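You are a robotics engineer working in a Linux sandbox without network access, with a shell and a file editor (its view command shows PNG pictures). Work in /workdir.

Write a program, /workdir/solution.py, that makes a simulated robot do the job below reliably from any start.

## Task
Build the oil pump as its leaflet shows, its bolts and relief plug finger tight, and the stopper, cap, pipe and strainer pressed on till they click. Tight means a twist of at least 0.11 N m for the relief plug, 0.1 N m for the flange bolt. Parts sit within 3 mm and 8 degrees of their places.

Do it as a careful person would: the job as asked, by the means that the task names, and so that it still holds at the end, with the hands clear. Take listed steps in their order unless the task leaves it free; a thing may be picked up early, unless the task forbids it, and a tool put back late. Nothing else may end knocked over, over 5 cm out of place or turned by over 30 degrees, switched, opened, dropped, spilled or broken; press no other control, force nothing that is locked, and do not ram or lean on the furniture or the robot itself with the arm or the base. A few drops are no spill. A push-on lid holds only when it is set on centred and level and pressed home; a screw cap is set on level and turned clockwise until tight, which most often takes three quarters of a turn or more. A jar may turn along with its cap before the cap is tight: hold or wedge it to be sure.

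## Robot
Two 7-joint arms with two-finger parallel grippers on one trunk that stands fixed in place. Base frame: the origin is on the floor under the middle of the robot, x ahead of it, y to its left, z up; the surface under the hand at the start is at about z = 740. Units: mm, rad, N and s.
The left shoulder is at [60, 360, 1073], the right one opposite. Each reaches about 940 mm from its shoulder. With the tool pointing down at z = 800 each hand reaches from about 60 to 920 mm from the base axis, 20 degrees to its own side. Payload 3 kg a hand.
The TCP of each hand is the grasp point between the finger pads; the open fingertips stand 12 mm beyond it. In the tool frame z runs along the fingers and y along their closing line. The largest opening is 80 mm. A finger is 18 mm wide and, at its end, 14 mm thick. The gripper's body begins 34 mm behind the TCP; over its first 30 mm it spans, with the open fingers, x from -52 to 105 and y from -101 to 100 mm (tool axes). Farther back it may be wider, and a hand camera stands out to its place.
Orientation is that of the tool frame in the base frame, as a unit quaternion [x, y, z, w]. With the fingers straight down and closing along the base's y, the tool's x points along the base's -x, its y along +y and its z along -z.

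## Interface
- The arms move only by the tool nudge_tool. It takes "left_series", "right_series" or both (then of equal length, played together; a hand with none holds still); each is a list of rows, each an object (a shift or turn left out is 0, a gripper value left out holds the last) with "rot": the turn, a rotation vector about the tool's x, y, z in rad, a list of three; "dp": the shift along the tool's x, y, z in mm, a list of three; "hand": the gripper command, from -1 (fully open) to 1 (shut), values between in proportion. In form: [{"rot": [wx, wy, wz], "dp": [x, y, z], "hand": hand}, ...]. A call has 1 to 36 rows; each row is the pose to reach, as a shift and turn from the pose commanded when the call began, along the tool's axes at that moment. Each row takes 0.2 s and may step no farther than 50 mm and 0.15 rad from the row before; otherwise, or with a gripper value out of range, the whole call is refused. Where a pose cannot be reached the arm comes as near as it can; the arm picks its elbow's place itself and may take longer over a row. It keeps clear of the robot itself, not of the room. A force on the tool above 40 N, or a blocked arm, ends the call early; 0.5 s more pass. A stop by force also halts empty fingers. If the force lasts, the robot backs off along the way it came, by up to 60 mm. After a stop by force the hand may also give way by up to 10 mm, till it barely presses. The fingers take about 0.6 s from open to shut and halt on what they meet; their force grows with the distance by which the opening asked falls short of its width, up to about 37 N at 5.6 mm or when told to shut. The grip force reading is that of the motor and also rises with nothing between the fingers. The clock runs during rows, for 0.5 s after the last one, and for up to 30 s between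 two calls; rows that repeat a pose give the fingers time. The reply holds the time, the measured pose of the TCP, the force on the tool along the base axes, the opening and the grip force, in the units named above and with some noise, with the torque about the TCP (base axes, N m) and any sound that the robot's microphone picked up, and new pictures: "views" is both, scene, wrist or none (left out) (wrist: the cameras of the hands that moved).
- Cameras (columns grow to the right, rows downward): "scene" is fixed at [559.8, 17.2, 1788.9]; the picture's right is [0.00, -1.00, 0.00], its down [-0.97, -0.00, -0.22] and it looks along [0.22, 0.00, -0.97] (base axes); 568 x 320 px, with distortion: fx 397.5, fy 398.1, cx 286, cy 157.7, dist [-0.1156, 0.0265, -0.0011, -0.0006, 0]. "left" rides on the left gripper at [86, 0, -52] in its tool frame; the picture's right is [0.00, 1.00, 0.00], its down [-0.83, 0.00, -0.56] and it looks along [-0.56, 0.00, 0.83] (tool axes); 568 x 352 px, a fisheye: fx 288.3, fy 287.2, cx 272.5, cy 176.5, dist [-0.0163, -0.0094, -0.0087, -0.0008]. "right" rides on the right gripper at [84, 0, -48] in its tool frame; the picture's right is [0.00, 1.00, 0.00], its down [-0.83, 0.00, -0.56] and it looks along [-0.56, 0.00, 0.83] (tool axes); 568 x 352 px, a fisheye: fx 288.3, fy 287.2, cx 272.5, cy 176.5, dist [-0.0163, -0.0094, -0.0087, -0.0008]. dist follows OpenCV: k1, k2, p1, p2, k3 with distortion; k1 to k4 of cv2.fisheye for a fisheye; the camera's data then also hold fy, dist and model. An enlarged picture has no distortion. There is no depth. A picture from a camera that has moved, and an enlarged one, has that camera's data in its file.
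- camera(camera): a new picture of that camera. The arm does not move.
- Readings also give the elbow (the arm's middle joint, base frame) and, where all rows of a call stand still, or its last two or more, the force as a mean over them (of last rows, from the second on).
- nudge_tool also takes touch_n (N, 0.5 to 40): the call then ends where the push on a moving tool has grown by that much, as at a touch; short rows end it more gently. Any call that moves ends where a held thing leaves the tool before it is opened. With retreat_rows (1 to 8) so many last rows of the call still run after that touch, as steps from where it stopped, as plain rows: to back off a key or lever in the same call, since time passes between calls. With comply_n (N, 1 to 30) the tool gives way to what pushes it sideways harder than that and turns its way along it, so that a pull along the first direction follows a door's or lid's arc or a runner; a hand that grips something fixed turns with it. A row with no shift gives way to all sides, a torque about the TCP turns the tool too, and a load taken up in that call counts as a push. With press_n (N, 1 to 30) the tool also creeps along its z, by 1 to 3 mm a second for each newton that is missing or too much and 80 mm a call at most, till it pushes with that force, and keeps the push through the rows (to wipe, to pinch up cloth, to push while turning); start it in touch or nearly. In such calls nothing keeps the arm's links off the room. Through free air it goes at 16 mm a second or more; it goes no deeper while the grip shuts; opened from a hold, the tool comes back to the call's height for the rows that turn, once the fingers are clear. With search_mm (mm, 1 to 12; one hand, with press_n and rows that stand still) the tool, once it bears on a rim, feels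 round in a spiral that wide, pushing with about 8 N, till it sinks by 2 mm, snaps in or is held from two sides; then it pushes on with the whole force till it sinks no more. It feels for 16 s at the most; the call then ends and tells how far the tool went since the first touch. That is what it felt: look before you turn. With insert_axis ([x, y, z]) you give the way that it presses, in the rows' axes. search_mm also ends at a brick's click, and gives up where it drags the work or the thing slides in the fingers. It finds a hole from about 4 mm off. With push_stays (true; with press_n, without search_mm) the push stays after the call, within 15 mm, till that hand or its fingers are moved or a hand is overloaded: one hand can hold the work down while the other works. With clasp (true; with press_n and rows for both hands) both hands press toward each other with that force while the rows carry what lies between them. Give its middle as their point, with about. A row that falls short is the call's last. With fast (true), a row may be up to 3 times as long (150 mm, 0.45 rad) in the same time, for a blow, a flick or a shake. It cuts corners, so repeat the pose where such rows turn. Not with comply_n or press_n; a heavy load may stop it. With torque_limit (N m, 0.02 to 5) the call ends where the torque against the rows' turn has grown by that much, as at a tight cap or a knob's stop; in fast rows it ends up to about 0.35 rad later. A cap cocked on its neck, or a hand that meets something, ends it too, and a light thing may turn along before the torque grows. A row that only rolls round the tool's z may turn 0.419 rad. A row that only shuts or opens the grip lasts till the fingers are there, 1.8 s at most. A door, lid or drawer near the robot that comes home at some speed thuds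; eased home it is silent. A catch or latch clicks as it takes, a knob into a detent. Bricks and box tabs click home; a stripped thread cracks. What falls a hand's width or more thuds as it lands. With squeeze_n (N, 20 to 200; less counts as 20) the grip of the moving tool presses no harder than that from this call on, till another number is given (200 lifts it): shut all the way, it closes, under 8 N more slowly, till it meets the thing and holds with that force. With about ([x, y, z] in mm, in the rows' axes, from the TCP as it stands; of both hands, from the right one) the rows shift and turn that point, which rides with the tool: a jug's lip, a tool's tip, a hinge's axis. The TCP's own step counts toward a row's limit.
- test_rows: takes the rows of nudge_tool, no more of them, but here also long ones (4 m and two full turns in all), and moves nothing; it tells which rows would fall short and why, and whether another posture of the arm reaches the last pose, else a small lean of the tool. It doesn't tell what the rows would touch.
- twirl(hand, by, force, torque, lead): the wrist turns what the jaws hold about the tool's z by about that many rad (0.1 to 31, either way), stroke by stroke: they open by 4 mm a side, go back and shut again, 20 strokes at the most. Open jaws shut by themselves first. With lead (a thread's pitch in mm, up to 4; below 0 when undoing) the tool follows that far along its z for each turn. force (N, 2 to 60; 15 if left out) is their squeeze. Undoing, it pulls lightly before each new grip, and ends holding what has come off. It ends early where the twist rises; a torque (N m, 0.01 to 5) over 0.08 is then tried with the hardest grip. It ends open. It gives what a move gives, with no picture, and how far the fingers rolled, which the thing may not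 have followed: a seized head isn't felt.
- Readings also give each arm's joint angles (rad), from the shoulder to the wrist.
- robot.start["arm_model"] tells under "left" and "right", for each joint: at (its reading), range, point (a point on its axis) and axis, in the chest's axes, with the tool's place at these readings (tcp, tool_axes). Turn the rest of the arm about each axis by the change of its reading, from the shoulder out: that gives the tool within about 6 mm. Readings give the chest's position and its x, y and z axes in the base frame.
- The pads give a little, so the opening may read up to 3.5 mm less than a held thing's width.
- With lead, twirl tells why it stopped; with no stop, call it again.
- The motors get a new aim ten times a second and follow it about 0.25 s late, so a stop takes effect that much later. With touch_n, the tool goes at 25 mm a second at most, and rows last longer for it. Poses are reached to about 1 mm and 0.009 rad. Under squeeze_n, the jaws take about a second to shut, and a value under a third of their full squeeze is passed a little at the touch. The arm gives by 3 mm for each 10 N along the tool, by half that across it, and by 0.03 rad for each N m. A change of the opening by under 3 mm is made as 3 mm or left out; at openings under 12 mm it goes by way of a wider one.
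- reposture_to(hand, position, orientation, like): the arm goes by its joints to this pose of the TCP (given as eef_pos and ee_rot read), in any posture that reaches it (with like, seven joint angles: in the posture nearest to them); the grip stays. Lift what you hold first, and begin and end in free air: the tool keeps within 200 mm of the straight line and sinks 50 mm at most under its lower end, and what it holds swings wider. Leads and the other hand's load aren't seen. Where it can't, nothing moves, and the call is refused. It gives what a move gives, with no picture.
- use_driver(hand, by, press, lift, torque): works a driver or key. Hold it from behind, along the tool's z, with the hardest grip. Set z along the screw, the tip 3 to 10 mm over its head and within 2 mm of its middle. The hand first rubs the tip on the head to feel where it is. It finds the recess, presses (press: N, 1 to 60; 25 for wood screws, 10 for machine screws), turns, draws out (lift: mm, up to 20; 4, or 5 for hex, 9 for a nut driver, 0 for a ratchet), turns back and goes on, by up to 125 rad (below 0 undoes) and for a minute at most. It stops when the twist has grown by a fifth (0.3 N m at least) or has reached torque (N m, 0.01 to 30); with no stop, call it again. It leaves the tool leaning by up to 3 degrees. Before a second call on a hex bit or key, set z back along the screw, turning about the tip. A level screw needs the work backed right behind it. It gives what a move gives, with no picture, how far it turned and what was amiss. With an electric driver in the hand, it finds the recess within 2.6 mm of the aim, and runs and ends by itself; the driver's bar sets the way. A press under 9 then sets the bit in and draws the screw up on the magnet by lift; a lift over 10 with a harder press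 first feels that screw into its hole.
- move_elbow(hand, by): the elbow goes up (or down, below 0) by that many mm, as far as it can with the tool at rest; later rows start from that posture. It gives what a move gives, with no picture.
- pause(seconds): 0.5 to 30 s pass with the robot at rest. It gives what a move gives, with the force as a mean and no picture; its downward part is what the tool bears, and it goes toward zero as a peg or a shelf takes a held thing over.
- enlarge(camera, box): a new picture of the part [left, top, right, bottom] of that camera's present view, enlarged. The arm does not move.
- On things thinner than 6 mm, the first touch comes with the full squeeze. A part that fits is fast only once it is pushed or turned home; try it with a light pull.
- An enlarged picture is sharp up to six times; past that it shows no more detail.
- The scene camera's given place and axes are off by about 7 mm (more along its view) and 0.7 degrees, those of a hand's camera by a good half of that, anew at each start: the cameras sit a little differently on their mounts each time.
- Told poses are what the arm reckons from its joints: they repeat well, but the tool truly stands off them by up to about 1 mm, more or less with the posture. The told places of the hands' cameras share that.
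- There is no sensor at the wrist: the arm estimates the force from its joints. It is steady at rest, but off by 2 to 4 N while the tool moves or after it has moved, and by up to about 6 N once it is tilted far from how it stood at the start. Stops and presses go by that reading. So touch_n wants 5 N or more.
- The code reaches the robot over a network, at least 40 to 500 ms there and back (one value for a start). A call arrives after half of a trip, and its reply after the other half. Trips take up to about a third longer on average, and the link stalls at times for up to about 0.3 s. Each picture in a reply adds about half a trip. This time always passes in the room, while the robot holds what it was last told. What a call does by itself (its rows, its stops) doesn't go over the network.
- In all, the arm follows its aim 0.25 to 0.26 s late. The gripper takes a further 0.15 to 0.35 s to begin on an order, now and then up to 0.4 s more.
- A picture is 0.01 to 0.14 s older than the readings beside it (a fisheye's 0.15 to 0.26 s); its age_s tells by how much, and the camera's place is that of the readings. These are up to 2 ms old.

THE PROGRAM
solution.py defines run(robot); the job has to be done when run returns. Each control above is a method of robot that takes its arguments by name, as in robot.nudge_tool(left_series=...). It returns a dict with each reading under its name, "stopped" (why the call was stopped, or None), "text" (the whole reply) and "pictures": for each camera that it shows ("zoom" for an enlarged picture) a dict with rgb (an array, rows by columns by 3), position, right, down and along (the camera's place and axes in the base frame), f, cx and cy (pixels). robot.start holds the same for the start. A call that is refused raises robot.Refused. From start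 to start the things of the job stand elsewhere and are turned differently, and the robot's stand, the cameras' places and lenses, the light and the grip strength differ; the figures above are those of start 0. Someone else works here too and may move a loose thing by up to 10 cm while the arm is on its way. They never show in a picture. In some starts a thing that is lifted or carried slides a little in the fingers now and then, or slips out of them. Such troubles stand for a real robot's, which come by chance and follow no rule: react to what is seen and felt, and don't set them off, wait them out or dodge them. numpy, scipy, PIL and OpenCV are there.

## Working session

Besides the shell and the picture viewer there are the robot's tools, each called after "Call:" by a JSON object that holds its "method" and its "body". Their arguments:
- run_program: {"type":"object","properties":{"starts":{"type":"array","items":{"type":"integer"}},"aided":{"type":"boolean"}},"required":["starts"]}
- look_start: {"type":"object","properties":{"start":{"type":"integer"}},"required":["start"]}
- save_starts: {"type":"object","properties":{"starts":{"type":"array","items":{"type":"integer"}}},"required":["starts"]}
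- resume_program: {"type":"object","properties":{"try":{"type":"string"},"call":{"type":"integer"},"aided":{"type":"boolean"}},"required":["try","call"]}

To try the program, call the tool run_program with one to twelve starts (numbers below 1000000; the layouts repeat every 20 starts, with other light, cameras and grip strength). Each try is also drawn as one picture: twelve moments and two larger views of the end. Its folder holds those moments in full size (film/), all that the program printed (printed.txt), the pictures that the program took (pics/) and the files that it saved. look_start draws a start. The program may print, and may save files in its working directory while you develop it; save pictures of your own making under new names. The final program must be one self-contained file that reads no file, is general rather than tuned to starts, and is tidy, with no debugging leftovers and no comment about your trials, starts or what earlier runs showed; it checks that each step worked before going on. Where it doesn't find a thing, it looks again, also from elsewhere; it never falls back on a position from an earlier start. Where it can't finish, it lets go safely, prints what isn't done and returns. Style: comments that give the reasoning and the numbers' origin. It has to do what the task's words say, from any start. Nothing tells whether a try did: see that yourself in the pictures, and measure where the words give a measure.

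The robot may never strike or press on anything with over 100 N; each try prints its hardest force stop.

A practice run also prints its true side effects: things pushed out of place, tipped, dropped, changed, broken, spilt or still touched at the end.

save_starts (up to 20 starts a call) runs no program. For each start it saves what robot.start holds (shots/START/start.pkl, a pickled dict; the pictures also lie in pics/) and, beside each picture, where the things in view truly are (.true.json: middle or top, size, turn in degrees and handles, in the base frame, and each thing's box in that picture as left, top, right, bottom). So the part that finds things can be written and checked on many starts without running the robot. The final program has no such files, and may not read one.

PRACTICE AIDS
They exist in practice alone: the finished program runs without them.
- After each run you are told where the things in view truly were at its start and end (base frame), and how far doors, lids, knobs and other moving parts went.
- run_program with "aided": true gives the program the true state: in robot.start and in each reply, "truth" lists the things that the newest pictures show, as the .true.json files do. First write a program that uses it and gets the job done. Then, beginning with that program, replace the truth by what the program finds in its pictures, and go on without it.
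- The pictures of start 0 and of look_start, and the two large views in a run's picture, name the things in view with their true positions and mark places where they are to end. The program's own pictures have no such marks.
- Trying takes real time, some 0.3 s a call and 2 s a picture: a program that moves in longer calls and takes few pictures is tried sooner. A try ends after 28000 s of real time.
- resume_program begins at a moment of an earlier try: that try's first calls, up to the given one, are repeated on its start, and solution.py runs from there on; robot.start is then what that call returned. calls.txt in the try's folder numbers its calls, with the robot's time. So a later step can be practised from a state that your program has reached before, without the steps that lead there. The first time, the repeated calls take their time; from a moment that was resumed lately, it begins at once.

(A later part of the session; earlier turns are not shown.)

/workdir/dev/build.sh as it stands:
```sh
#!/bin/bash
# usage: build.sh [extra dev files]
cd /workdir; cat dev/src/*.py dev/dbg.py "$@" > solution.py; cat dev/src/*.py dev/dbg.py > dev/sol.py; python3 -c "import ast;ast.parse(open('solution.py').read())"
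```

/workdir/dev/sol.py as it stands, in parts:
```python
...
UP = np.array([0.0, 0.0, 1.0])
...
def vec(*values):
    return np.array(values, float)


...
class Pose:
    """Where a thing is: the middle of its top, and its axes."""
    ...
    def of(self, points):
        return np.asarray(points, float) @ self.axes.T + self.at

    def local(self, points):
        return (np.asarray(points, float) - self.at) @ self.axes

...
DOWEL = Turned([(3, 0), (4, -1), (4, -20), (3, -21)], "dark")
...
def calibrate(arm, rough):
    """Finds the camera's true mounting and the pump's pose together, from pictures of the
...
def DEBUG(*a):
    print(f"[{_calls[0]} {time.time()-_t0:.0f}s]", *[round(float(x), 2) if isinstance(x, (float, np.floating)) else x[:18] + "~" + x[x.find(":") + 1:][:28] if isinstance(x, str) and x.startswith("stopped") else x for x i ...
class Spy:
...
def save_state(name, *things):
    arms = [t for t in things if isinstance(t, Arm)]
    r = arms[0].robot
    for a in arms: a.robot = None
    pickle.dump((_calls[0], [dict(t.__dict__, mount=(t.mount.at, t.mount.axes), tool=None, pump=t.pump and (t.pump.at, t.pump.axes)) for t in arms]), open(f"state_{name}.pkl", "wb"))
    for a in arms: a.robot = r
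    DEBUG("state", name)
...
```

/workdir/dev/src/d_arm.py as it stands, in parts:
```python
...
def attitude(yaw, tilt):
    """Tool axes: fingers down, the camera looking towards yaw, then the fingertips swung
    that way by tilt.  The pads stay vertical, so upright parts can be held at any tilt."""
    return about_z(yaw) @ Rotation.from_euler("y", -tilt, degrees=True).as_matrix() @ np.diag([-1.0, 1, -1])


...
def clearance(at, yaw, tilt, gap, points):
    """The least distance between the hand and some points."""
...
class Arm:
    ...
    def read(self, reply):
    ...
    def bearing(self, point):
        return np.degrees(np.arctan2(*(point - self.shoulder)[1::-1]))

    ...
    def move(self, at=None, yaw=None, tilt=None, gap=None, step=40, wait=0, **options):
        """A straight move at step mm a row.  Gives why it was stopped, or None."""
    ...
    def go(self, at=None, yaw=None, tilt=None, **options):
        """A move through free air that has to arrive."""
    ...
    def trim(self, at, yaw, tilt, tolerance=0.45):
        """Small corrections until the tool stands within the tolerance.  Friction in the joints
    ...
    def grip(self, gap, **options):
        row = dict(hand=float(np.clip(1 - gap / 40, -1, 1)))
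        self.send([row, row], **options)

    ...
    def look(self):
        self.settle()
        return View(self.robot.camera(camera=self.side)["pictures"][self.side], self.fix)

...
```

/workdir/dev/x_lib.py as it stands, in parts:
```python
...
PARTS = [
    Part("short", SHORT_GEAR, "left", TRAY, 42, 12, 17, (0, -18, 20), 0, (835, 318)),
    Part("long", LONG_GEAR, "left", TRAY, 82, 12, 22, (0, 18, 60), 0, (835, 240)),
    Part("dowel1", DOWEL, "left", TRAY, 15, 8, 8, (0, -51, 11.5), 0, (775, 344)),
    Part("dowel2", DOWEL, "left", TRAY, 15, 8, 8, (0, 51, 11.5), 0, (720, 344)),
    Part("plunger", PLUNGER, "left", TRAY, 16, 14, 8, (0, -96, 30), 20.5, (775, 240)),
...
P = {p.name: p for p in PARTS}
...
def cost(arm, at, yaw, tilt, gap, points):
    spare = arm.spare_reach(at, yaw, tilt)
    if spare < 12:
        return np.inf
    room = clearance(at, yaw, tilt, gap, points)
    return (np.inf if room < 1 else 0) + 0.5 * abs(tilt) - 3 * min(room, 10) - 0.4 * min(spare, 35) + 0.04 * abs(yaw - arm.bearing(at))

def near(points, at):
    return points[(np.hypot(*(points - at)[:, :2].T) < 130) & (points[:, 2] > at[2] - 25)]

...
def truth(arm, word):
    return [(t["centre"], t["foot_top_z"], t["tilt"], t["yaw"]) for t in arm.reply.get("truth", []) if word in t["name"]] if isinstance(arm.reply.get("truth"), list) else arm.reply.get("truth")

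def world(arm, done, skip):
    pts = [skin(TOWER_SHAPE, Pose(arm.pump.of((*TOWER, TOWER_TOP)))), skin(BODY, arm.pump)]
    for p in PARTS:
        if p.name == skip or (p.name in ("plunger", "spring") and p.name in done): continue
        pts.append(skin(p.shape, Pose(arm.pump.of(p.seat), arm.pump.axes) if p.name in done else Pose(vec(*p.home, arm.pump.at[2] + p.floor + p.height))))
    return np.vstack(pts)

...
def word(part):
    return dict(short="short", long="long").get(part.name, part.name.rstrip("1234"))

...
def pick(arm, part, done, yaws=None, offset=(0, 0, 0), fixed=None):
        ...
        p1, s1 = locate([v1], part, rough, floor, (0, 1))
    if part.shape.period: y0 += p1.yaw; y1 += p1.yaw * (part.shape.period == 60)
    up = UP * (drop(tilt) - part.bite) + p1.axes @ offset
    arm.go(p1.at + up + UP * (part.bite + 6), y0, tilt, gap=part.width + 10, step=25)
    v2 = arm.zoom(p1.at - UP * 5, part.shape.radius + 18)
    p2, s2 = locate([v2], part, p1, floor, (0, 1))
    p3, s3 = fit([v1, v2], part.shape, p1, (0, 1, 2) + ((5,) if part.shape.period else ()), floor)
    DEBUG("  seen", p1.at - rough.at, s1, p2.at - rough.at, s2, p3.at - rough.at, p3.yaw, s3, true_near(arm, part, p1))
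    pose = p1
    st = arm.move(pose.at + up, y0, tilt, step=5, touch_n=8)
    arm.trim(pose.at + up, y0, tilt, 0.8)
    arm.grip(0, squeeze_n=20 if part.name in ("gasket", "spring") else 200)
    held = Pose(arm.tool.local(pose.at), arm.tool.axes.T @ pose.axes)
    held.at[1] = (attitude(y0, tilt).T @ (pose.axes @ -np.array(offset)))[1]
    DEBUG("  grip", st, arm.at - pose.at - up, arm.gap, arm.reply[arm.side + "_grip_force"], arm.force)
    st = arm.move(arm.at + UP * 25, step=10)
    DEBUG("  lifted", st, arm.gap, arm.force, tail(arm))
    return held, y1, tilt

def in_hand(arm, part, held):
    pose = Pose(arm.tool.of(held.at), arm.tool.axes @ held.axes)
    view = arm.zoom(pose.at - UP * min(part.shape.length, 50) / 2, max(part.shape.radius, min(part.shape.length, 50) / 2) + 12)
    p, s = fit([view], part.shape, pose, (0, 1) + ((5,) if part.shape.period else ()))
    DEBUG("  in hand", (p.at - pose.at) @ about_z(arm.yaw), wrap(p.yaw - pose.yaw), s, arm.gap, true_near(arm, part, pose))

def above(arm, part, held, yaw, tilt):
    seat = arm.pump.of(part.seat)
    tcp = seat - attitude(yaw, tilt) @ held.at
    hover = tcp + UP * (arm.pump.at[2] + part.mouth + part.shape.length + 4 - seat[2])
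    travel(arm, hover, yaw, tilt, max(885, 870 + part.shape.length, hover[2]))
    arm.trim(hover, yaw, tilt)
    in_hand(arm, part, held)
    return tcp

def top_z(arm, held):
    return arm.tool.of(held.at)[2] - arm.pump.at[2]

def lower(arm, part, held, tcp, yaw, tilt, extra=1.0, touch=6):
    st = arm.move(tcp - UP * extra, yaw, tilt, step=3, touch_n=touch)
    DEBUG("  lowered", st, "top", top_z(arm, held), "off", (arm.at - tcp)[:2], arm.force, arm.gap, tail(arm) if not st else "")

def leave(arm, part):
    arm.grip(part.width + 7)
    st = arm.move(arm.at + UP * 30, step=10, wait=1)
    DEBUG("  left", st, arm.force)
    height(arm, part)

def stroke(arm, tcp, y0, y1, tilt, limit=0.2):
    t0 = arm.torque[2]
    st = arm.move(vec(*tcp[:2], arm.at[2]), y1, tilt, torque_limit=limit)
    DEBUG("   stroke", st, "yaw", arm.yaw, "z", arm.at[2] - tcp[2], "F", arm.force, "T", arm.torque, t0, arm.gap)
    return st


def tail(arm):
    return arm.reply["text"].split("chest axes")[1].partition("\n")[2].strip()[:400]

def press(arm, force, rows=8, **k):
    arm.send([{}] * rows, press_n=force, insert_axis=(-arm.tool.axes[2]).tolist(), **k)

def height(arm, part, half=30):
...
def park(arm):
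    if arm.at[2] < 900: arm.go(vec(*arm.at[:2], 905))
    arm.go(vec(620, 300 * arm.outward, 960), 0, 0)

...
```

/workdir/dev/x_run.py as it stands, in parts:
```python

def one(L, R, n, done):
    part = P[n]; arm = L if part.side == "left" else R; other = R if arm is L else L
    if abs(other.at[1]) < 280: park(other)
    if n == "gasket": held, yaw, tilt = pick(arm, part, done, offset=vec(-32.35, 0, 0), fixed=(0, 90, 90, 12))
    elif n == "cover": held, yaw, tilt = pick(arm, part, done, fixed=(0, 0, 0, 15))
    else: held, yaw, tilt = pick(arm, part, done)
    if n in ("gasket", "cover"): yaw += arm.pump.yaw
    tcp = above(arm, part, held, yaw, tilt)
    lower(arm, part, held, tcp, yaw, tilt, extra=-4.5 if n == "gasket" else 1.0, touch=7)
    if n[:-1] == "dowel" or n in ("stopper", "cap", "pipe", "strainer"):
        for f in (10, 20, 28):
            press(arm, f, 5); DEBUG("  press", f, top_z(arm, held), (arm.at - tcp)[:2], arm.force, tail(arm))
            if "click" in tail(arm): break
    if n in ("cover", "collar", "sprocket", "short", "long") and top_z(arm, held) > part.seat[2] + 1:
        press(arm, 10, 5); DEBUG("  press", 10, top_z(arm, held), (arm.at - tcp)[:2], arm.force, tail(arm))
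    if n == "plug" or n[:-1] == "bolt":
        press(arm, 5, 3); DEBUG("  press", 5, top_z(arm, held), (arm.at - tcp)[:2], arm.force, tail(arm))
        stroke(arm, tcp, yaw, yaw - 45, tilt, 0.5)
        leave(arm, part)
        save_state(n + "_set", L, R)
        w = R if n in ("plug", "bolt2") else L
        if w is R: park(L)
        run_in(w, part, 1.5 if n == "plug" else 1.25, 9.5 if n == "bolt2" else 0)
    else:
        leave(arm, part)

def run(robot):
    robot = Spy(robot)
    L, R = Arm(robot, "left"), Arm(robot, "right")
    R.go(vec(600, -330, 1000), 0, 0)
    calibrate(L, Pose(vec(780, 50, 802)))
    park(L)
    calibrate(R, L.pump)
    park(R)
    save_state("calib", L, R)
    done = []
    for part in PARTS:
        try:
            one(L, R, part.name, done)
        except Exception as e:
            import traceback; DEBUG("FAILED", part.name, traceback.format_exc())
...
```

```bash
cd /workdir; cut -c1-330 runs/017_start22/out.txt | grep -v -e state -e '^  ' -e '^Trace' | head -110
```

```text
[20 40s] calib left [0.43 0.65 1.5 ] [0.08 0.1  0.27] [780.29  49.89 801.77] -0.07 6 0.27
[42 83s] calib right [-5.24  3.97 10.28] [-0.5  -0.14  0.47] [780.17  50.07 802.13] -0.03 6 0.27
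[45 89s] short plan -73.64 -40.0 -40.07 5
[51 96s]   seen [0.07 0.29 0.  ] 0.84 [0.46 0.05 0.  ] 0.8 [-0.35  0.67  0.89] -0.01 0.82 ('true-', [-0.1, -1.3, 0.2], 0, -90.0)
[53 102s]   grip None [-0.57  0.81  0.49] 11.5 29.0 [0.8 0.5 1.1]
[54 105s]   lifted None 11.5 [ 1.6 -1.6 -0.4] 
[61 117s]   in hand [1.7  0.17 0.  ] 0.44 0.48 11.5 ('true-', [0.8, -1.0, 0.0], 1, -90.0)
[62 124s]   lowered None top 20.09 off [-0.03 -0.22] [-1.7 -1.3  1.2] 11.5 
[64 130s]   left None [ 2.3 -0.9 -1.1]
[66 132s]   height short 20.1 yaw -0.26 0.67 [([780.0, 31.0, 796.0], [770.0, 822.0], 0, -91.0)]
[66 132s] long plan -82.47 -10.0 -10.07 5
[73 142s]   seen [ 0.23 -0.2   0.  ] 0.71 [ 0.28 -0.23  0.  ] 0.58 [-0.14 -0.14  0.41] 0.12 0.64 ('true-', [-0.2, -0.8, 0.2], 0, -90.0)
[77 151s]   grip None [ 0.17 -0.4  -0.61] 12.2 29.2 [ 0.4 -1.6  1.9]
[78 154s]   lifted None 12.2 [-1.5 -0.8 -2. ] 
[84 165s]   in hand [-0.28  0.22  0.  ] -0.43 0.77 11.8 ('true-', [-0.0, 0.1, 0.0], 1, -91.0)
[85 174s]   lowered None top 60.0 off [ 0.17 -0.05] [ 0.6 -1.5  0.3] 11.8 
[87 179s]   left None [ 0.7 -1.4  0.2]
[89 181s]   height long 59.85 yaw -0.13 0.45 [([780.0, 67.0, 816.0], [770.0, 862.0], 0, -91.0)]
[89 182s] dowel1 plan -55.67 -10.0 -40.0 10
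[95 191s]   seen [ 0.98 -0.2   0.  ] 0.92 [ 1.6  -0.01  0.  ] 0.94 [ 0.72 -0.04  0.5 ] 0.0 0.95 ('true-', [-1.0, 0.2, -0.3], 0, -90.0)
[97 195s]   grip None [0.52 0.5  0.15] 6.7 28.8 [-0.5 -0.6  1. ]
[98 197s]   lifted None 6.7 [ 1.5 -2.4  0.9] 
[103 208s]   in hand [0.09 0.11 0.  ] 0.0 0.72 6.7 ('true-', [-0.6, 0.0, -0.2], 1, -121.0)
[104 214s]   lowered stopped in row 5 (~ the force on the tool chang top 18.4 off [ 0.62 -0.4 ] [ 2.4 -1.9  1.6] 6.7 
[105 222s]   press 10 17.0 [ 0.52 -0.8 ] [ 1.6 -1.6  7.9] 
[106 229s]   press 20 13.5 [ 1.32 -0.9 ] [-3.1 -1.9 17.7] 
[107 239s]   press 28 8.59 [ 1.82 -1.5 ] [-4.4 -0.9 26.6] 
[109 250s]   left None [ 0.  -2.3 -0.5]
[111 252s]   height dowel1 15.44 yaw 0.0 0.69 [([781.0, -2.0, 806.0], [795.0, 817.0], 4, -125.0)]
[111 253s] dowel2 plan -63.45 0.0 60.0 0
[118 260s]   seen [0.67 0.19 0.  ] 0.92 [1.44 0.09 0.  ] 0.99 [0.13 0.15 1.05] 0.0 0.93 ('true-', [-0.7, -0.2, -0.3], 0, -90.0)
[120 267s]   grip None [-0.07 -0.39  0.13] 7.0 29.3 [ 1.3 -1.6  1.3]
[121 270s]   lifted None 7.0 [ 1.  -1.3 -1. ] 
[130 285s]   in hand [ 1.75 -0.18  0.  ] 0.0 0.77 7.0 ('true-', [-0.2, -0.5, 0.8], 1, -30.0)
[131 289s]   lowered stopped in row 5 (~ the force on the tool chang top 17.8 off [ 0.68 -0.23] [ 0.8 -1.3  0. ] 7.0 
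[132 299s]   press 10 17.1 [ 0.68 -0.23] [-4.4  0.4 10. ] 
[133 309s]   press 20 14.6 [ 0.88 -0.53] [-7.9  1.8 19.1] 
[134 318s]   press 28 8.8 [1.08 0.07] [-8.6  3.4 25.2] 
[136 336s]   left None [-0.3  0.1 -0.3]
[138 338s]   height dowel2 13.83 yaw 0.0 0.21 [([781.0, 101.0, 805.0], [794.0, 815.0], 1, -30.0)]
[138 339s] plunger plan -42.29 20.0 -30.0 14
[145 349s]   seen [0.92 0.16 0.  ] 0.99 [1.74 0.26 0.  ] 1.0 [ 0.5  -0.06  0.69] 0.0 0.97 ('true-', [-0.9, -0.2, 0.2], 0, -90.0)
[147 355s]   grip None [ 0.28 -0.06  0.21] 12.8 29.3 [ 0.  -1.2  0.9]
[148 358s]   lifted None 12.8 [ 0.7 -0.8  1.3] 
[154 366s]   in hand [0.7  0.25 0.  ] 0.0 0.79 12.8 ('true-', [-0.2, -0.1, 0.6], 1, -140.0)
[155 373s]   lowered None top 28.8 off [0.31 0.03] [ 0.8 -2.2  2.2] 12.8 
[157 378s]   left None [-0.7 -2.7  0. ]
[159 380s]   height plunger 29.59 yaw 0.0 0.15 [([780.0, -46.0, 781.0], [770.0, 792.0], 0, -134.0)]
[159 380s] spring plan -44.09 -20.0 -30.0 14
[166 389s]   seen [-0.09  0.27  0.  ] 0.79 [-0.49  0.62  0.  ] 0.66 [ 0.5   0.12 -0.85] 0.0 0.75 ('true-', [0.1, -0.3, -0.3], 0, -90.0)
[170 397s]   grip None [-0.21  0.03  0.31] 10.9 18.4 [ 0.5 -1.   1.3]
[171 399s]   lifted None 10.9 [-0.9 -0.4  0.6] 
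[177 412s]   in hand [ 0.19 -0.37  0.  ] 0.0 0.36 11.2 ('true-', [-0.2, -0.3, 0.1], 0, -100.0)
[178 416s]   lowered None top 28.6 off [0.59 0.51] [ 1.2 -0.7  0.3] 11.2 
[180 422s]   left None [ 0.9 -0.6  0.3]
[182 425s]   height spring 27.43 yaw 0.0 0.2 [([780.0, -47.0, 803.0], [792.0, 815.0], 0, -95.0)]
[182 425s] plug plan -52.98 0.0 -30.0 14
[189 435s]   seen [0.53 0.19 0.  ] 0.93 [ 1.13 -0.03  0.  ] 0.77 [0.11 0.15 0.67] -0.07 0.92 ('true-', [-0.5, -0.2, 0.2], 0, -90.0)
[191 441s]   grip None [-0.13  0.01  0.01] 18.2 29.2 [1.7 0.1 0.2]
[192 445s]   lifted None 18.2 [ 1.3 -1.4  0.2] 
[198 458s]   in hand [ 2.94 -0.22  0.  ] -0.26 0.69 18.2 ('true-', [-0.2, 0.2, 1.2], 0, -120.0)
[199 462s]   lowered stopped in row 3 (~ the force on the tool chang top 40.1 off [ 0.04 -0.46] [ 2.  -0.6  1.4] 18.2 
[200 468s]   press 5 40.1 [ 0.04 -0.46] [0.8 0.3 4.5] 
[201 479s]    stroke None yaw -74.82 z 5.2 F [-1.1 -2.4  5.3] T [-0.03  0.09  0.17] 0.37 18.2
[203 487s]   left None [-0.2  0.1 -0.1]
[205 489s]   height plug 40.75 yaw -13.9 0.81 [([780.0, -46.0, 832.0], [821.0, 842.0], 0, -165.0)]
[211 497s]   height plug 39.9 yaw -13.72 0.91 [([780.0, -46.0, 832.0], [821.0, 842.0], 0, -165.0)]
[214 502s]   start [780.6 -46.3 844.5] 293.6
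[215 686s]   twirl {'by': 31, 'force': 15, 'torque': 0.2, 'lead': 1.5} [780.  -46.1 840.4] -87.25 -0.31 32.6 [-1.8  2.4  1.4] [-0.17 -0.11  0.17] 355.2 fingers rolled: 17.628
strokes: 7
[219 695s]   height plug 35.8 yaw -7.77 0.88 [([780.0, -46.0, 827.0], [817.0, 838.0], 0, -99.0)]
[221 699s]   start [780.6 -46.  840.9] 365.2
[222 826s]   twirl {'by': 31, 'force': 15, 'torque': 0.2, 'lead': 1.5} [780.4 -45.8 839.2] 29.66 -0.3 33.6 [-1.4  1.3  0.5] [-0.05 -0.14  0.1 ] 401.8 fingers rolled: 6.458
strokes: 5
stopped: the twist at the wrist rose to the torque asked for
[226 832s]   height plug 34.62 yaw -29.87 0.91 [([780.0, -46.0, 826.0], [816.0, 836.0], 0, -120.0)]
[226 832s] gasket plan 0 90 90 12
[233 842s]   seen [ 0.08 -0.25  0.  ] 0.9 [ 0.26 -0.29  0.  ] 0.82 [ 0.17 -0.26 -0.02] 0.02 0.84 ('true-', [-0.1, 0.3, -0.1], 0, -90.0)
[235 855s]   grip None [ 0.27  0.26 -0.34] 37.1 17.4 [-0.8  1.4  0. ]
[236 860s]   lifted None 37.1 [-2.8  0.9 -0.3] 
[242 874s]   in hand [-0.07 -0.29  0.  ] 0.02 0.72 37.1 ('true-', [0.7, -0.4, 0.1], 0, -90.0)
[243 886s]   lowered None top 6.4 off [ 0.28 -0.42] [-1.3  1.6 -1. ] 37.1 
[245 890s]   left None [-0.9  1.5 -0.6]
[247 892s]   height gasket 1.56 yaw -0.16 0.29 [([781.0, 49.0, 803.0], [802.0, 804.0], 0, -90.0)]
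[247 892s] cover plan 0 0 0 15
[254 900s]   seen [ 0.29 -0.07  0.  ] 0.79 [0.26 0.05 0.  ] 0.74 [ 0.11 -0.07  0.2 ] -0.01 0.78 ('true-', [-0.3, 0.1, -0.1], 0, -90.0)
[256 912s]   grip None [ 0.31 -0.63 -0.05] 59.5 29.2 [-0.4  2.   0.4]
[257 917s]   lifted None 59.5 [-1.7  0.7 -3.7] 
[263 930s]   in hand [-0.45 -0.05  0.  ] 0.01 0.48 59.5 ('true-', [-0.3, -0.2, -0.9], 1, -90.0)
[264 946s]   lowered stopped in row 18 ~ the force on the tool chang top 42.8 off [ 0.63 -0.17] [-2.1  0.7 -2.7] 59.5 
[265 962s]   press 10 28.2 [ 0.33 -0.27] [-1.   1.7 -1.9] 
[267 971s]   left None [-0.4  2.  -0.9]
[269 973s]   height cover 27.91 yaw 0.07 0.71 [([780.0, 49.0, 817.0], [804.0, 830.0], 0, -90.0)]
[271 976s] bolt1 plan -67.46 0.0 -20.0 0
[277 983s]   seen [0.84 0.03 0.  ] 0.95 [ 0.88 -0.15  0.  ] 0.96 [ 0.81 -0.07  0.08] -0.1 0.94 ('true-', [-0.8, -0.0, 0.2], 0, -90.0)
[279 994s]   grip None [0.26 0.37 0.43] 12.2 29.1 [ 1.7 -2.1  0.6]
[280 1001s]   lifted None 12.2 [-0.1 -1.6 -1.7] 
[285 1009s]   in hand [ 1.1 -0.2  0. ] -1.82 0.69 12.2 ('true-', [-0.6, -0.5, 0.2], 0, -110.0)
[286 1038s]   lowered stopped in row 10 ~ the force on the tool chang top 31.8 off [ 0.3  -0.24] [ 0.8 -2.7  0.3] 12.2 
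[287 1056s]   press 5 31.7 [ 0.3  -0.24] [-0.8 -3.5  5.2] 
[288 1086s]    stroke None yaw -65.25 z 6.5 F [-1.1 -4.1  4.8] T [0.58 0.27 0.15] 0.36 12.2
[290 1104s]   left None [ 0.5 -0.8 -0.7]
[292 1107s]   height bolt1 32.82 yaw -5.31 0.99 [([750.0, 98.0, 816.0], [798.0, 834.0], 0, -155.0)]
[297 1114s]   height bolt1 32.96 yaw -3.87 0.93 [([750.0, 98.0, 816.0], [798.0, 834.0], 0, -155.0)]
[299 1117s]   start [750.8  97.8 839.9] 503.4
[300 1926s]   twirl {'by': 31, 'force': 15, 'torque': 0.2, 'lead': 1.25} [750.8  97.4 835. ] 129.18 0.09 22.4 [-0.1 -1.4  0.7] [ 0.16 -0.03  0.16] 566.5 fingers rolled: 19.373
strokes: 7
[303 1931s] FAILED bolt1 Traceback (most recent call last):
<run_path>.Trouble: the left hand didn't get to [750.  98. 867.]: out of reach
```

```bash
cd /workdir; grep -A12 "dowel2 plan" runs/017_start23/out.txt | cut -c1-300; for s in 23 24 25; do grep -e twirl -e press -e "height dowel" runs/017_start$s/out.txt | cut -c1-260 | grep -v "press 5"; echo; done
```

```text
[112 276s] dowel2 plan -63.46 0.0 60.0 0
[119 287s]   seen [0.88 0.37 0.  ] 0.94 [0.51 0.14 0.  ] 0.99 [ 1.14  0.26 -0.5 ] 0.0 0.94 ('true-', [-0.9, -0.4, -1.8], 0, -90.0)
[121 292s]   grip None [0.62 0.03 0.03] 7.0 29.7 [-0.7 -0.2  0.4]
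[122 293s]   lifted None 7.0 [ 2.1  0.1 -0.9] 
[129 304s]   in hand [2.75 0.41 0.  ] 0.0 0.08 0.0 ('true-', [-0.2, -102.2, -13.1], 3, -126.0)
[130 306s]   lowered None top 11.6 off [0.27 0.75] [-2.2 -0.2  1.1] 0.0 
[131 312s]   press 10 8.3 [0.47 0.05] [-7.6  3.1 11.1] 
[132 324s]   press 20 8.3 [0.57 0.05] [-12.2   4.7  19.9] 
[133 333s]   press 28 8.3 [ 0.67 -0.05] [-16.2   6.4  28.5] 
[135 352s]   left None [-1.   0.6 -0.8]
[137 354s]   height dowel2 19.86 yaw 0.0 0.14 []
[137 354s] state dowel2
[137 355s] plunger plan -42.28 20.0 -30.0 14
[106 240s]   press 10 15.8 [ 0.72 -0.3 ] [-0.1 -0.7  8. ] 
[107 248s]   press 20 11.2 [ 1.32 -0.6 ] [-5.8  0.9 18. ] 
[108 257s]   press 28 8.4 [ 1.62 -1.1 ] [-8.3  0.6 27.9] 
[112 275s]   height dowel1 13.56 yaw 0.0 0.81 [([780.0, -1.0, 804.0], [793.0, 815.0], 3, -126.0)]
[131 312s]   press 10 8.3 [0.47 0.05] [-7.6  3.1 11.1] 
[132 324s]   press 20 8.3 [0.57 0.05] [-12.2   4.7  19.9] 
[133 333s]   press 28 8.3 [ 0.67 -0.05] [-16.2   6.4  28.5] 
[137 354s]   height dowel2 19.86 yaw 0.0 0.14 []
[215 711s]   twirl {'by': 31, 'force': 15, 'torque': 0.2, 'lead': 1.5} [781.1 -47.6 841.4] -77.09 0.39 32.5 [-1.8  2.3  1.2] [-0.23 -0.16  0.13] 370.9 fingers rolled: 17.453
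[221 849s]   twirl {'by': 31, 'force': 15, 'torque': 0.2, 'lead': 1.5} [781.  -47.  839.7] 28.6 0.06 33.6 [-0.4 -0.6 -0.7] [ 0.13 -0.18  0.04] 416.9 fingers rolled: 6.912
[297 1854s]   twirl {'by': 31, 'force': 15, 'torque': 0.2, 'lead': 1.25} [751.4  98.  838. ] 129.18 0.31 22.4 [-1.3 -1.1 -1.4] [ 0.25 -0.15 -0.04] 586.4 fingers rolled: 11.746

[103 254s]   press 10 15.5 [ 1.03 -1.06] [-0.6 -0.4  8.4] 
[104 264s]   press 20 11.6 [ 1.83 -1.76] [-4.4  1.4 17.5] 
[105 276s]   press 28 9.3 [ 2.03 -1.96] [-9.4  3.1 27.9] 
[109 297s]   height dowel1 15.1 yaw 0.0 0.72 [([781.0, -1.0, 805.0], [795.0, 816.0], 4, -126.0)]
[126 351s]   press 10 17.0 [ 0.5  -0.22] [-3.6  2.5 10.5] 
[127 358s]   press 20 14.9 [ 0.7  -0.12] [-4.   2.8 18.5] 
[128 369s]   press 28 8.5 [0.7  0.18] [-9.5  5.6 27.1] 
[132 387s]   height dowel2 15.73 yaw 0.0 0.23 [([781.0, 101.0, 806.0], [796.0, 817.0], 1, -30.0)]
[208 772s]   twirl {'by': 31, 'force': 15, 'torque': 0.2, 'lead': 1.5} [780.1 -45.8 840.7] -87.08 0.32 32.5 [-1.5  1.   1.4] [-0.43 -0.29  0.2 ] 398.4 fingers rolled: 17.628
[215 907s]   twirl {'by': 31, 'force': 15, 'torque': 0.2, 'lead': 1.5} [780.3 -45.8 839.2] 29.43 -0.19 33.6 [1.  1.6 2.7] [-0.46  0.09 -0.09] 446.4 fingers rolled: 6.458
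[294 1991s]   twirl {'by': 31, 'force': 15, 'torque': 0.2, 'lead': 1.25} [749.7  98.6 834.1] 129.18 0.31 22.4 [-0.3  0.6  0.2] [-0.04 -0.19  0.02] 631.1 fingers rolled: 19.373

[62 126s]   press 10 20.3 [-0.13 -0.02] [-1.8  0.2 -0.3] 
[84 176s]   press 10 80.4 [-0.11 -0.4 ] [-1.7  1.8  7.1] 
[106 233s]   press 10 16.3 [ 0.88 -0.47] [-0.4 -0.1 10.3] 
[107 242s]   press 20 11.8 [ 1.28 -0.97] [-3.   1.1 18.8] 
[108 249s]   press 28 8.4 [ 1.68 -1.57] [-5.8  2.  27.3] 
[112 267s]   height dowel1 14.51 yaw 0.0 0.86 [([780.0, -2.0, 805.0], [794.0, 815.0], 4, -127.0)]
[130 312s]   press 10 19.0 [0.28 0.33] [-2.5  4.  10.1] 
[131 320s]   press 20 12.6 [0.38 0.13] [-1.5  2.5  7.7] 
[132 328s]   press 28 7.8 [0.38 0.23] [-7.9  5.3 27.4] 
[136 342s]   height dowel2 11.71 yaw 0.0 0.81 [([781.0, 101.0, 803.0], [792.0, 813.0], 1, -30.0)]
[211 689s]   twirl {'by': 31, 'force': 15, 'torque': 0.2, 'lead': 1.5} [779.9 -46.5 841. ] -76.77 -0.43 32.7 [-0.2  1.3 -0.3] [-0.28 -0.07  0.09] 346.5 fingers rolled: 17.453
[220 829s]   twirl {'by': 31, 'force': 15, 'torque': 0.2, 'lead': 1.5} [780.4 -46.3 840.3] 28.49 -0.14 33.4 [-0.4  1.5 -0.1] [-0.27  0.04 -0.16] 394.2 fingers rolled: 6.929
[299 1830s]   twirl {'by': 31, 'force': 15, 'torque': 0.2, 'lead': 1.25} [750.3  97.  836.7] 129.08 -0.37 22.0 [2.2 1.9 0.3] [-0.33  0.18  0.04] 559.0 fingers rolled: 19.373
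```

```bash
cd /workdir; for s in 23 24 25; do grep -e "in hand" -e calib runs/017_start$s/out.txt | grep -v state | cut -c1-160; done; python3 - <<'E'
import re
t=open('runs/017_start23/texts.txt').read().split('=== ')[1:]
for b in t:
    n=int(b.split()[0])
    if 120<=n<=125 or n==297:
        g=lambda k:re.search(k+r': (.*)',b).group(1)
        print(b.split('\n')[0][:90],'|',g('clock'),g('left_eef_pos'),g('left_finger_gap'),g('left_grip_force'),b.split('chest axes')[1].partition('\n')[2].strip())
E
grep -A8 "dowel2 plan" runs/017_start25/out.txt | head -0; grep -A12 "long plan" runs/017_start25/out.txt | cut -c1-200;  grep -B3 -A3 "press 10 20.3" runs/017_start25/out.txt | cut -c1-200; grep -e lowered -e "height" runs/017_start2[345]/out.txt | grep -e cover -e "top [2-9][0-9]\.[0-9]* " | cut -c9-200
```

```text
[20 42s] calib left [-1.26 -0.78 -4.69] [-0.15 -0.61  0.52] [780.52  50.32 803.27] 0.0 6 0.27
[42 86s] calib right [-0.94 -2.24 -5.06] [-0.14  0.19 -0.39] [780.9   49.03 802.89] -0.0 6 0.18
[63 129s]   in hand [0.91 0.25 0.  ] 0.26 0.51 11.5 ('true-', [-0.4, -1.8, -1.5], 0, -90.0)
[84 182s]   in hand [-0.6   0.09  0.  ] -0.14 0.66 11.9 ('true-', [-0.2, -0.9, -1.8], 0, -90.0)
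[104 228s]   in hand [0.38 0.3  0.  ] 0.0 0.62 6.6 ('true-', [-0.8, 0.3, -0.8], 1, -121.0)
[129 304s]   in hand [2.75 0.41 0.  ] 0.0 0.08 0.0 ('true-', [-0.2, -102.2, -13.1], 3, -126.0)
[155 392s]   in hand [-0.57  0.12  0.  ] 0.0 0.77 12.6 ('true-', [-0.6, -0.1, -2.3], 0, -140.0)
[178 436s]   in hand [3.68 0.05 0.  ] 0.0 0.52 11.2 ('true-', [0.1, -1.5, -2.1], 0, -100.0)
[200 490s]   in hand [ 1.43 -0.08  0.  ] -0.44 0.72 18.2 ('true-', [-0.9, -0.2, -1.1], 0, -120.0)
[240 896s]   in hand [ 0.75 -0.92  0.  ] 0.21 0.56 37.1 ('true-', [-0.6, 1.0, -1.0], 1, -90.0)
[262 952s]   in hand [-0.39 -0.25  0.  ] 0.04 0.38 59.5 ('true-', [-0.8, 0.7, -1.5], 0, -90.0)
[283 1036s]   in hand [0.68 0.35 0.  ] -3.71 0.61 12.2 ('true-', [-0.4, 0.1, -1.1], 1, -110.0)
[20 44s] calib left [1.95 3.97 5.99] [ 0.29 -0.03  0.11] [780.01  50.4  801.36] -0.1 6 0.3
[42 90s] calib right [-0.63 -1.43  8.93] [-0.03  0.08 -0.26] [780.09  50.52 801.7 ] -0.0 6 0.25
[60 133s]   in hand [1.16 0.12 0.  ] 0.39 0.45 11.5 ('true-', [0.6, -1.1, 0.2], 1, -90.0)
[82 191s]   in hand [0.05 0.17 0.  ] -0.44 0.76 11.9 ('true-', [-0.3, -0.8, 0.4], 0, -91.0)
[101 240s]   in hand [ 0.55 -0.04  0.  ] 0.0 0.68 6.6 ('true-', [-0.3, -0.1, 1.0], 1, -120.0)
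[124 334s]   in hand [ 0.18 -0.09  0.  ] 0.0 0.7 7.0 ('true-', [-0.4, -0.4, 0.3], 1, -30.0)
[149 422s]   in hand [ 0.69 -0.09  0.  ] 0.0 0.81 12.6 ('true-', [0.1, 0.1, 0.1], 0, -140.0)
[171 480s]   in hand [ 0.39 -0.01  0.  ] 0.0 0.37 11.2 ('true-', [0.5, -0.6, 0.3], 1, -101.0)
[193 527s]   in hand [1.62 0.49 0.  ] -0.16 0.84 18.2 ('true-', [-0.1, 0.4, 0.2], 1, -120.0)
[236 946s]   in hand [ 1.39 -0.98  0.  ] -0.2 0.61 37.1 ('true-', [0.8, 0.6, 0.9], 0, -90.0)
[256 1000s]   in hand [ 0.4  -0.07  0.  ] 0.24 0.27 59.5 ('true-', [-0.0, -0.3, 0.3], 0, -90.0)
[280 1102s]   in hand [ 0.89 -0.09  0.  ] 1.47 0.7 12.2 ('true-', [-0.6, 0.5, 1.1], 1, -110.0)
[20 38s] calib left [ 0.53 -0.99 -7.28] [ 0.04 -0.22  0.47] [780.01  49.49 801.75] -0.25 6 0.25
[42 79s] calib right [-3.27 -0.15 -8.15] [ 0.22  0.03 -0.19] [780.31  49.79 802.36] -0.01 6 0.32
[60 113s]   in hand [1.54 0.13 0.  ] -0.2 0.55 11.4 ('true-', [1.1, -0.3, 0.5], 0, -90.0)
[82 163s]   in hand [-0.4   0.21  0.  ] -0.44 0.71 12.2 ('true-', [0.6, -0.3, -0.4], 0, -91.0)
[104 219s]   in hand [0.94 0.62 0.  ] 0.0 0.62 6.5 ('true-', [0.5, 1.1, 0.9], 1, -121.0)
[128 296s]   in hand [ 0.87 -0.05  0.  ] 0.0 0.69 6.8 ('true-', [-0.3, -0.3, 0.2], 0, -30.0)
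[153 379s]   in hand [ 0.42 -0.08  0.  ] 0.0 0.8 12.5 ('true-', [-1.0, 0.6, -0.3], 1, -140.0)
[174 419s]   in hand [ 2.86 -0.35  0.  ] 0.0 0.41 11.4 ('true-', [1.2, -1.0, 0.6], 0, -100.0)
[194 464s]   in hand [0.94 0.21 0.  ] 0.46 0.75 18.2 ('true-', [0.1, 0.2, 0.0], 0, -120.0)
[240 875s]   in hand [ 0.44 -0.68  0.  ] -0.1 0.46 37.2 ('true-', [0.7, 0.9, -1.2], 0, -90.0)
[263 931s]   in hand [ 1.38 -0.26  0.  ] -0.24 0.4 59.3 ('true-', [-0.1, -0.1, -0.7], 1, -90.0)
[285 1026s]   in hand [ 1.15 -0.2   0.  ] -1.64 0.72 12.2 ('true-', [-0.3, 0.7, 0.4], 1, -110.0)
120 nudge_tool {'left_series': 3, 'touch_n': 8} | 181.7 [721.5, 344.3, 786.7] 17.8 0.0 
121 nudge_tool {'left_series': 2, 'squeeze_n': 200} | 183.2 [721.5, 344.4, 786.3] 7.0 29.7 
122 nudge_tool {'left_series': 3} | 184.6 [720.8, 343.8, 811.3] 7.0 30.0 
123 nudge_tool {'left_series': 2} | 185.7 [721.2, 344.3, 891.1] 7.0 30.1 
124 nudge_tool {'left_series': 8} | 187.1 [741.9, 258.3, 890.8] 0.0 23.8 heard: thud
stopped in row 3 (left hand): the held thing left the tool; the commanded pose is now the measured one
125 nudge_tool {'left_series': 5} | 188.8 [780.9, 101.7, 890.8] 0.0 23.3 
297 twirl {'hand': 'left', 'by': 31, 'force': 15, 'torque': 0.2, 'lead': 1.25} | 586.4 [751.4, 98.0, 838.0] 22.4 0.1 fingers rolled: 11.746
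strokes: 8
[66 134s] long plan -82.47 -10.0 -10.25 5
[73 143s]   seen [-0.09 -0.65  0.  ] 0.7 [-0.17 -0.7   0.  ] 0.59 [-0.26 -0.63  0.17] -0.18 0.65 ('true-', [0.1, -0.4, 0.2], 0, -90.0)
[76 151s]   grip None [-0.11  0.15 -0.69] 12.2 34.0 [ 0.9 -0.1 -1.1]
[77 154s]   lifted None 12.2 [ 1.2  0.6 -3.1] 
[82 163s]   in hand [-0.4   0.21  0.  ] -0.44 0.71 12.2 ('true-', [0.6, -0.3, -0.4], 0, -91.0)
[83 169s]   lowered stopped in row 8 (~ the force on the tool chang top 80.4 off [-0.11 -0.3 ] [ 2.3  0.3 -2. ] 12.2 
[84 176s]   press 10 80.4 [-0.11 -0.4 ] [-1.7  1.8  7.1] 
[86 184s]   left None [2.9 0.1 0.9]
[88 186s]   height long 59.76 yaw -1.74 0.57 [([780.0, 67.0, 816.0], [770.0, 862.0], 0, -92.0)]
[88 186s] state long
[88 187s] dowel1 plan -55.75 -10.0 -40.0 10
[94 194s]   seen [ 0.59 -0.68  0.  ] 0.95 [ 0.77 -1.12  0.  ] 0.96 [ 0.55 -0.98  0.15] 0.0 0.83 ('true-', [-0.6, 0.7, -0.3], 0, -90.0)
[96 200s]   grip None [0.01 0.08 0.17] 6.5 34.3 [1.6 1.5 0.2]
[54 102s]   lifted None 11.4 [ 0.3  0.9 -2.4] 
[60 113s]   in hand [1.54 0.13 0.  ] -0.2 0.55 11.4 ('true-', [1.1, -0.3, 0.5], 0, -90.0)
[61 119s]   lowered stopped in row 8 (~ the force on the tool chang top 38.9 off [-0.13 -0.02] [ 1.  -0.4 -1.8] 11.4 
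[62 126s]   press 10 20.3 [-0.13 -0.02] [-1.8  0.2 -0.3] 
[64 132s]   left None [ 2.6  0.8 -0.7]
[66 134s]   height short 20.23 yaw -0.41 0.9 [([780.0, 31.0, 796.0], [770.0, 822.0], 0, -90.0)]
[66 134s] state short
_start23/out.txt:[64 140s]   lowered None top 20.1 off [ 0.33 -0.3 ] [0.2 1.6 0.1] 11.5 
_start23/out.txt:[85 189s]   lowered None top 60.2 off [0.5  0.22] [0.1 0.9 1.1] 11.9 
_start23/out.txt:[156 397s]   lowered None top 29.3 off [ 0.59 -0.3 ] [ 0.3 -1.7  0.5] 12.6 
_start23/out.txt:[179 440s]   lowered None top 29.51 off [-0.08 -0.19] [-0.8 -0.2  0.5] 11.2 
_start23/out.txt:[201 496s]   lowered stopped in row 3 (~ the force on the tool chang top 40.3 off [ 0.34 -0.18] [ 1.  -0.5  0.7] 18.2 
_start23/out.txt:[263 977s]   lowered None top 27.7 off [ 0.84 -0.13] [-2.4 -0.1 -1. ] 59.5 
_start23/out.txt:[267 996s]   height cover 28.13 yaw 0.21 0.5 [([781.0, 49.0, 817.0], [804.0, 830.0], 0, -90.0)]
_start23/out.txt:[284 1050s]   lowered stopped in row 11 ~ the force on the tool chang top 32.4 off [ 0.2 -0.1] [-0.8 -1.2  0.2] 12.2 
_start24/out.txt:[83 197s]   lowered None top 60.1 off [0.09 0.07] [-0.4  0.9 -0.6] 11.9 
_start24/out.txt:[150 428s]   lowered None top 29.5 off [ 0.27 -0.74] [ 2.7 -0.2  1.3] 12.6 
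_start24/out.txt:[172 483s]   lowered None top 28.7 off [ 0.25 -0.03] [0.  0.  0.5] 11.2 
_start24/out.txt:[194 532s]   lowered stopped in row 4 (~ the force on the tool chang top 40.2 off [ 0.17 -0.16] [-0.8 -0.1 -0.2] 18.2 
_start24/out.txt:[257 1031s]   lowered None top 27.4 off [ 0.45 -0.22] [-0.7  1.5 -0.8] 59.5 
_start24/out.txt:[261 1055s]   height cover 28.32 yaw -0.71 0.56 [([781.0, 50.0, 817.0], [804.0, 830.0], 0, -90.0)]
_start24/out.txt:[281 1139s]   lowered stopped in row 10 ~ the force on the tool chang top 31.9 off [ 0.47 -0.38] [-0.3 -0.1  1.6] 12.2 
_start25/out.txt:[61 119s]   lowered stopped in row 8 (~ the force on the tool chang top 38.9 off [-0.13 -0.02] [ 1.  -0.4 -1.8] 11.4 
_start25/out.txt:[83 169s]   lowered stopped in row 8 (~ the force on the tool chang top 80.4 off [-0.11 -0.3 ] [ 2.3  0.3 -2. ] 12.2 
_start25/out.txt:[154 384s]   lowered stopped in row 5 (~ the force on the tool chang top 37.0 off [ 0.62 -0.06] [ 2.7 -0.8 -0.5] 12.5 
_start25/out.txt:[175 423s]   lowered None top 28.8 off [ 0.2  -0.11] [ 1.9 -0.1  0.4] 11.4 
_start25/out.txt:[195 471s]   lowered stopped in row 4 (~ the force on the tool chang top 39.8 off [ 0.22 -0.18] [0.9 0.5 0.3] 18.2 
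_start25/out.txt:[264 956s]   lowered None top 27.4 off [ 0.25 -0.19] [ 2.  -0.6 -1.5] 59.3 
_start25/out.txt:[268 973s]   height cover 27.88 yaw 0.06 0.49 [([780.0, 50.0, 817.0], [804.0, 830.0], 0, -90.0)]
_start25/out.txt:[286 1041s]   lowered stopped in row 10 ~ the force on the tool chang top 32.0 off [-0.08 -0.43] [ 2.1 -1.3  0.8] 12.2 
```

```bash
cd /workdir; ls runs/017_start23/film; python3 dev/pics.py 017_start23 4 0.6 119 129 247 270 277 285 292 297
```

```text
00_0s.png
01_24s.png
02_48s.png
03_75s.png
04_101s.png
05_126s.png
06_158s.png
07_198s.png
08_246s.png
09_306s.png
10_463s.png
11_598s.png
```

View /workdir/m0.png

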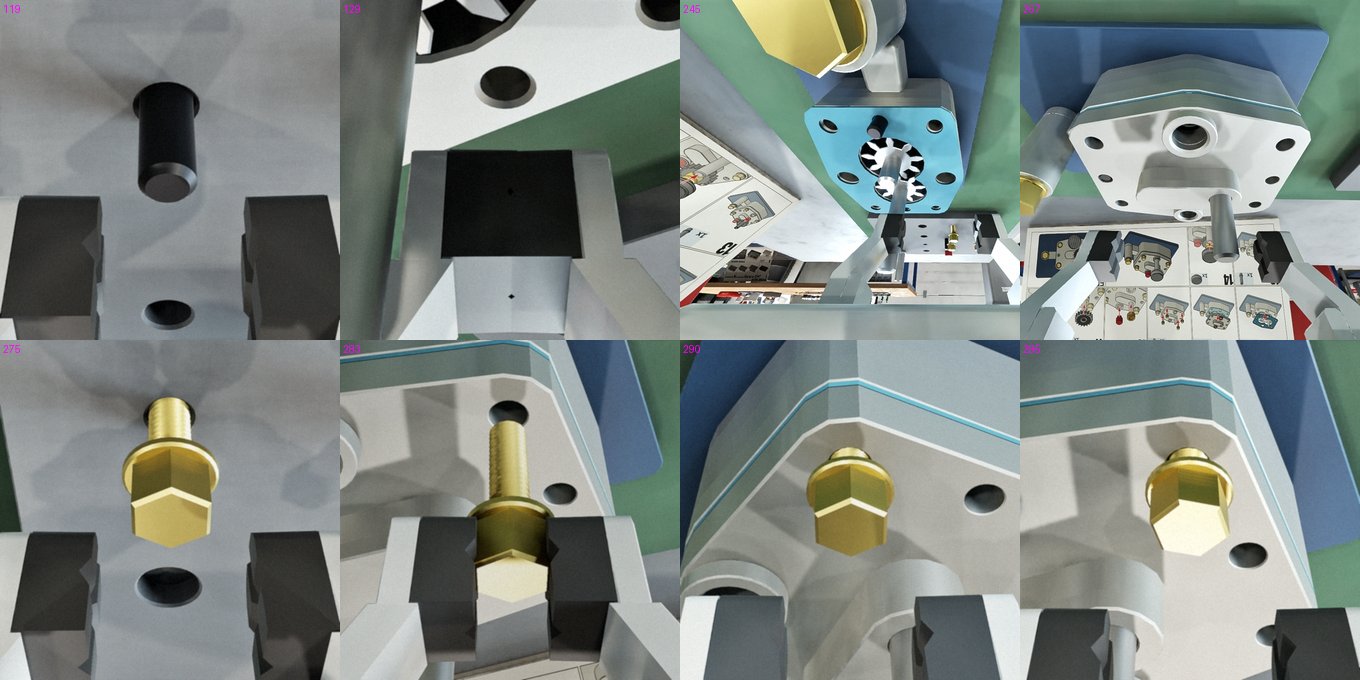

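```bash
cd /workdir
python3 - <<'E'
p='/workdir/dev/x_lib.py'; s=open(p).read()
s=s.replace("    pose = p1\n","    pose = p3 if abs(p3.at[2] - p1.at[2]) < 1.6 and part.name != 'spring' else p1\n")
s=s.replace("    st = arm.move(arm.at + UP * 25, step=10)\n    DEBUG(\"  lifted\", st, arm.gap, arm.force, tail(arm))","    st = arm.move(arm.at + UP * 25, step=10)\n    DEBUG(\"  lifted\", st, arm.gap, arm.force, tail(arm))\n    check(arm, part)\n    in_hand(arm, part, held)")
a=s.index("def above("); b=s.index("def top_z(")
s=s[:a]+'''class Dropped(Exception): pass

def check(arm, part):
    if arm.gap < part.width - 4 or "left the tool" in arm.reply["text"]:
        DEBUG("  DROPPED", part.name, arm.at, arm.gap, tail(arm))
        arm.grip(80); at = arm.at
        arm.go(vec(at[0] + 20, at[1], 920), arm.bearing(at), 5)
        arm.look()
        DEBUG("  DROPPED truth", [(t["centre"], t["tilt"], t["yaw"]) for t in arm.robot.truth() if word(part) in t["name"]])
        raise Dropped

def above(arm, part, held, yaw, tilt, pts):
    seat = arm.pump.of(part.seat)
    tcp = seat - attitude(yaw, tilt) @ held.at
    hover = tcp + UP * (arm.pump.at[2] + part.mouth + part.shape.length + 4 - seat[2])
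    start, y0 = arm.at, arm.yaw
    for level in np.arange(max(hover[2], start[2]), 1000, 6):
        ok = True
        for s in np.linspace(0, 1, 25):
            at = vec(*(start + s * (hover - start))[:2], level); y = y0 + s * (yaw - y0)
            top = at + attitude(y, tilt) @ held.at
            under = pts[np.hypot(*(pts - top)[:, :2].T) < part.shape.radius + 8]
            if clearance(at, y, tilt, part.width, near(pts, at)) < 7 or (under[:, 2] > top[2] - part.shape.length - 8).any(): ok = False; break
        if ok: break
    DEBUG("  level", level, start[2], hover[2])
    for goal, y in ((vec(*start[:2], level), y0), (vec(*hover[:2], level), yaw), (hover, yaw)):
        if np.linalg.norm(goal - arm.at) > 3:
            st = arm.move(goal, y, tilt, step=25)
            if st: DEBUG("  carry", st)
            check(arm, part)
    arm.trim(hover, yaw, tilt)
    check(arm, part)
    in_hand(arm, part, held)
    return tcp

def push(arm, part, pts):
    seat = arm.pump.of(part.seat)
    p = height(arm, part)
    top = vec(*seat[:2], p.at[2])
    c, yaw, tilt = min((cost(arm, seat + UP * 12, y, t, 0, near(pts, seat)) + 1.0 * t + 0.03 * abs(y - arm.yaw), y, t) for y in np.arange(-180, 180, 10.) for t in (0, 3, 6, 9, 12, 15))
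    along = attitude(yaw, tilt)[:, 2]
    arm.go(top - along * 12 + UP * 14, yaw, tilt, gap=0, wait=2)
    st = arm.move(top - along * 12 - UP * 3, step=4, touch_n=6)
    tip = lambda: arm.pump.local(arm.at + along * 12) - part.seat
    DEBUG("  push", yaw, tilt, st, tip(), arm.force, arm.gap)
    for f in (15, 30):
        press(arm, f, 4); DEBUG("  push", f, tip(), arm.force, tail(arm))
        if "click" in tail(arm): break
    else:
        if part.shape is not DOWEL:
            st = arm.move(arm.at - UP * 20, step=2); DEBUG("  push hard", st, tip(), arm.force, tail(arm))
    arm.move(vec(*arm.at[:2], top[2] + 35), step=10, gap=40)
    height(arm, part)

'''+s[b:]
open(p,'w').write(s)
open('/workdir/dev/x_run.py','w').write('''
def one(L, R, n, done):
    part = P[n]; arm = L if part.side == "left" else R; other = R if arm is L else L
    if abs(other.at[1]) < 280 or other.at[0] > 650: park(other)
    if n == "gasket": held, yaw, tilt = pick(arm, part, done, offset=vec(-32.35, 0, 0), fixed=(0, 90, 90, 12))
    elif n == "cover": held, yaw, tilt = pick(arm, part, done, fixed=(0, 0, 0, 15))
    else: held, yaw, tilt = pick(arm, part, done)
    if n in ("gasket", "cover"): yaw += arm.pump.yaw
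    pts = world(arm, done, n)
    tcp = above(arm, part, held, yaw, tilt, pts)
    lower(arm, part, held, tcp, yaw, tilt, extra=-4.5 if n == "gasket" else 1.0, touch=8)
    if n[:-1] == "dowel" or n in ("stopper", "cap", "pipe", "strainer"):
        press(arm, 12, 4); DEBUG("  press", 12, top_z(arm, held), (arm.at - tcp)[:2], arm.force, tail(arm))
        arm.grip(part.width + 8); arm.move(arm.at + UP * (part.bite + 12), step=10)
        push(arm, part, pts)
        return
    if n in ("cover", "collar", "sprocket", "short", "long", "plunger", "spring") and top_z(arm, held) > part.seat[2] + 1:
        lower(arm, part, held, tcp, yaw, tilt, touch=14)
    if n == "plug" or n[:-1] == "bolt":
        stroke(arm, tcp, yaw, yaw - 45, tilt, 0.5)
    leave(arm, part)

def run(robot):
    robot = Spy(robot)
    L, R = Arm(robot, "left"), Arm(robot, "right")
    R.go(vec(600, -330, 1000), 0, 0)
    calibrate(L, Pose(vec(780, 50, 802)))
    park(L)
    calibrate(R, L.pump)
    park(R)
    save_state("calib", L, R)
    done = []
    for part in PARTS:
        try:
            one(L, R, part.name, done)
        except Dropped:
            pass
        except Exception as e:
            import traceback; DEBUG("FAILED", part.name, traceback.format_exc()[-600:])
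            for a in (L, R):
                a.grip(60); park(a)
        done.append(part.name)
        save_state(part.name, L, R)
    park(L); park(R)
''')
E
dev/build.sh dev/x_lib.py dev/x_run.py
```

```text
(no output)
```

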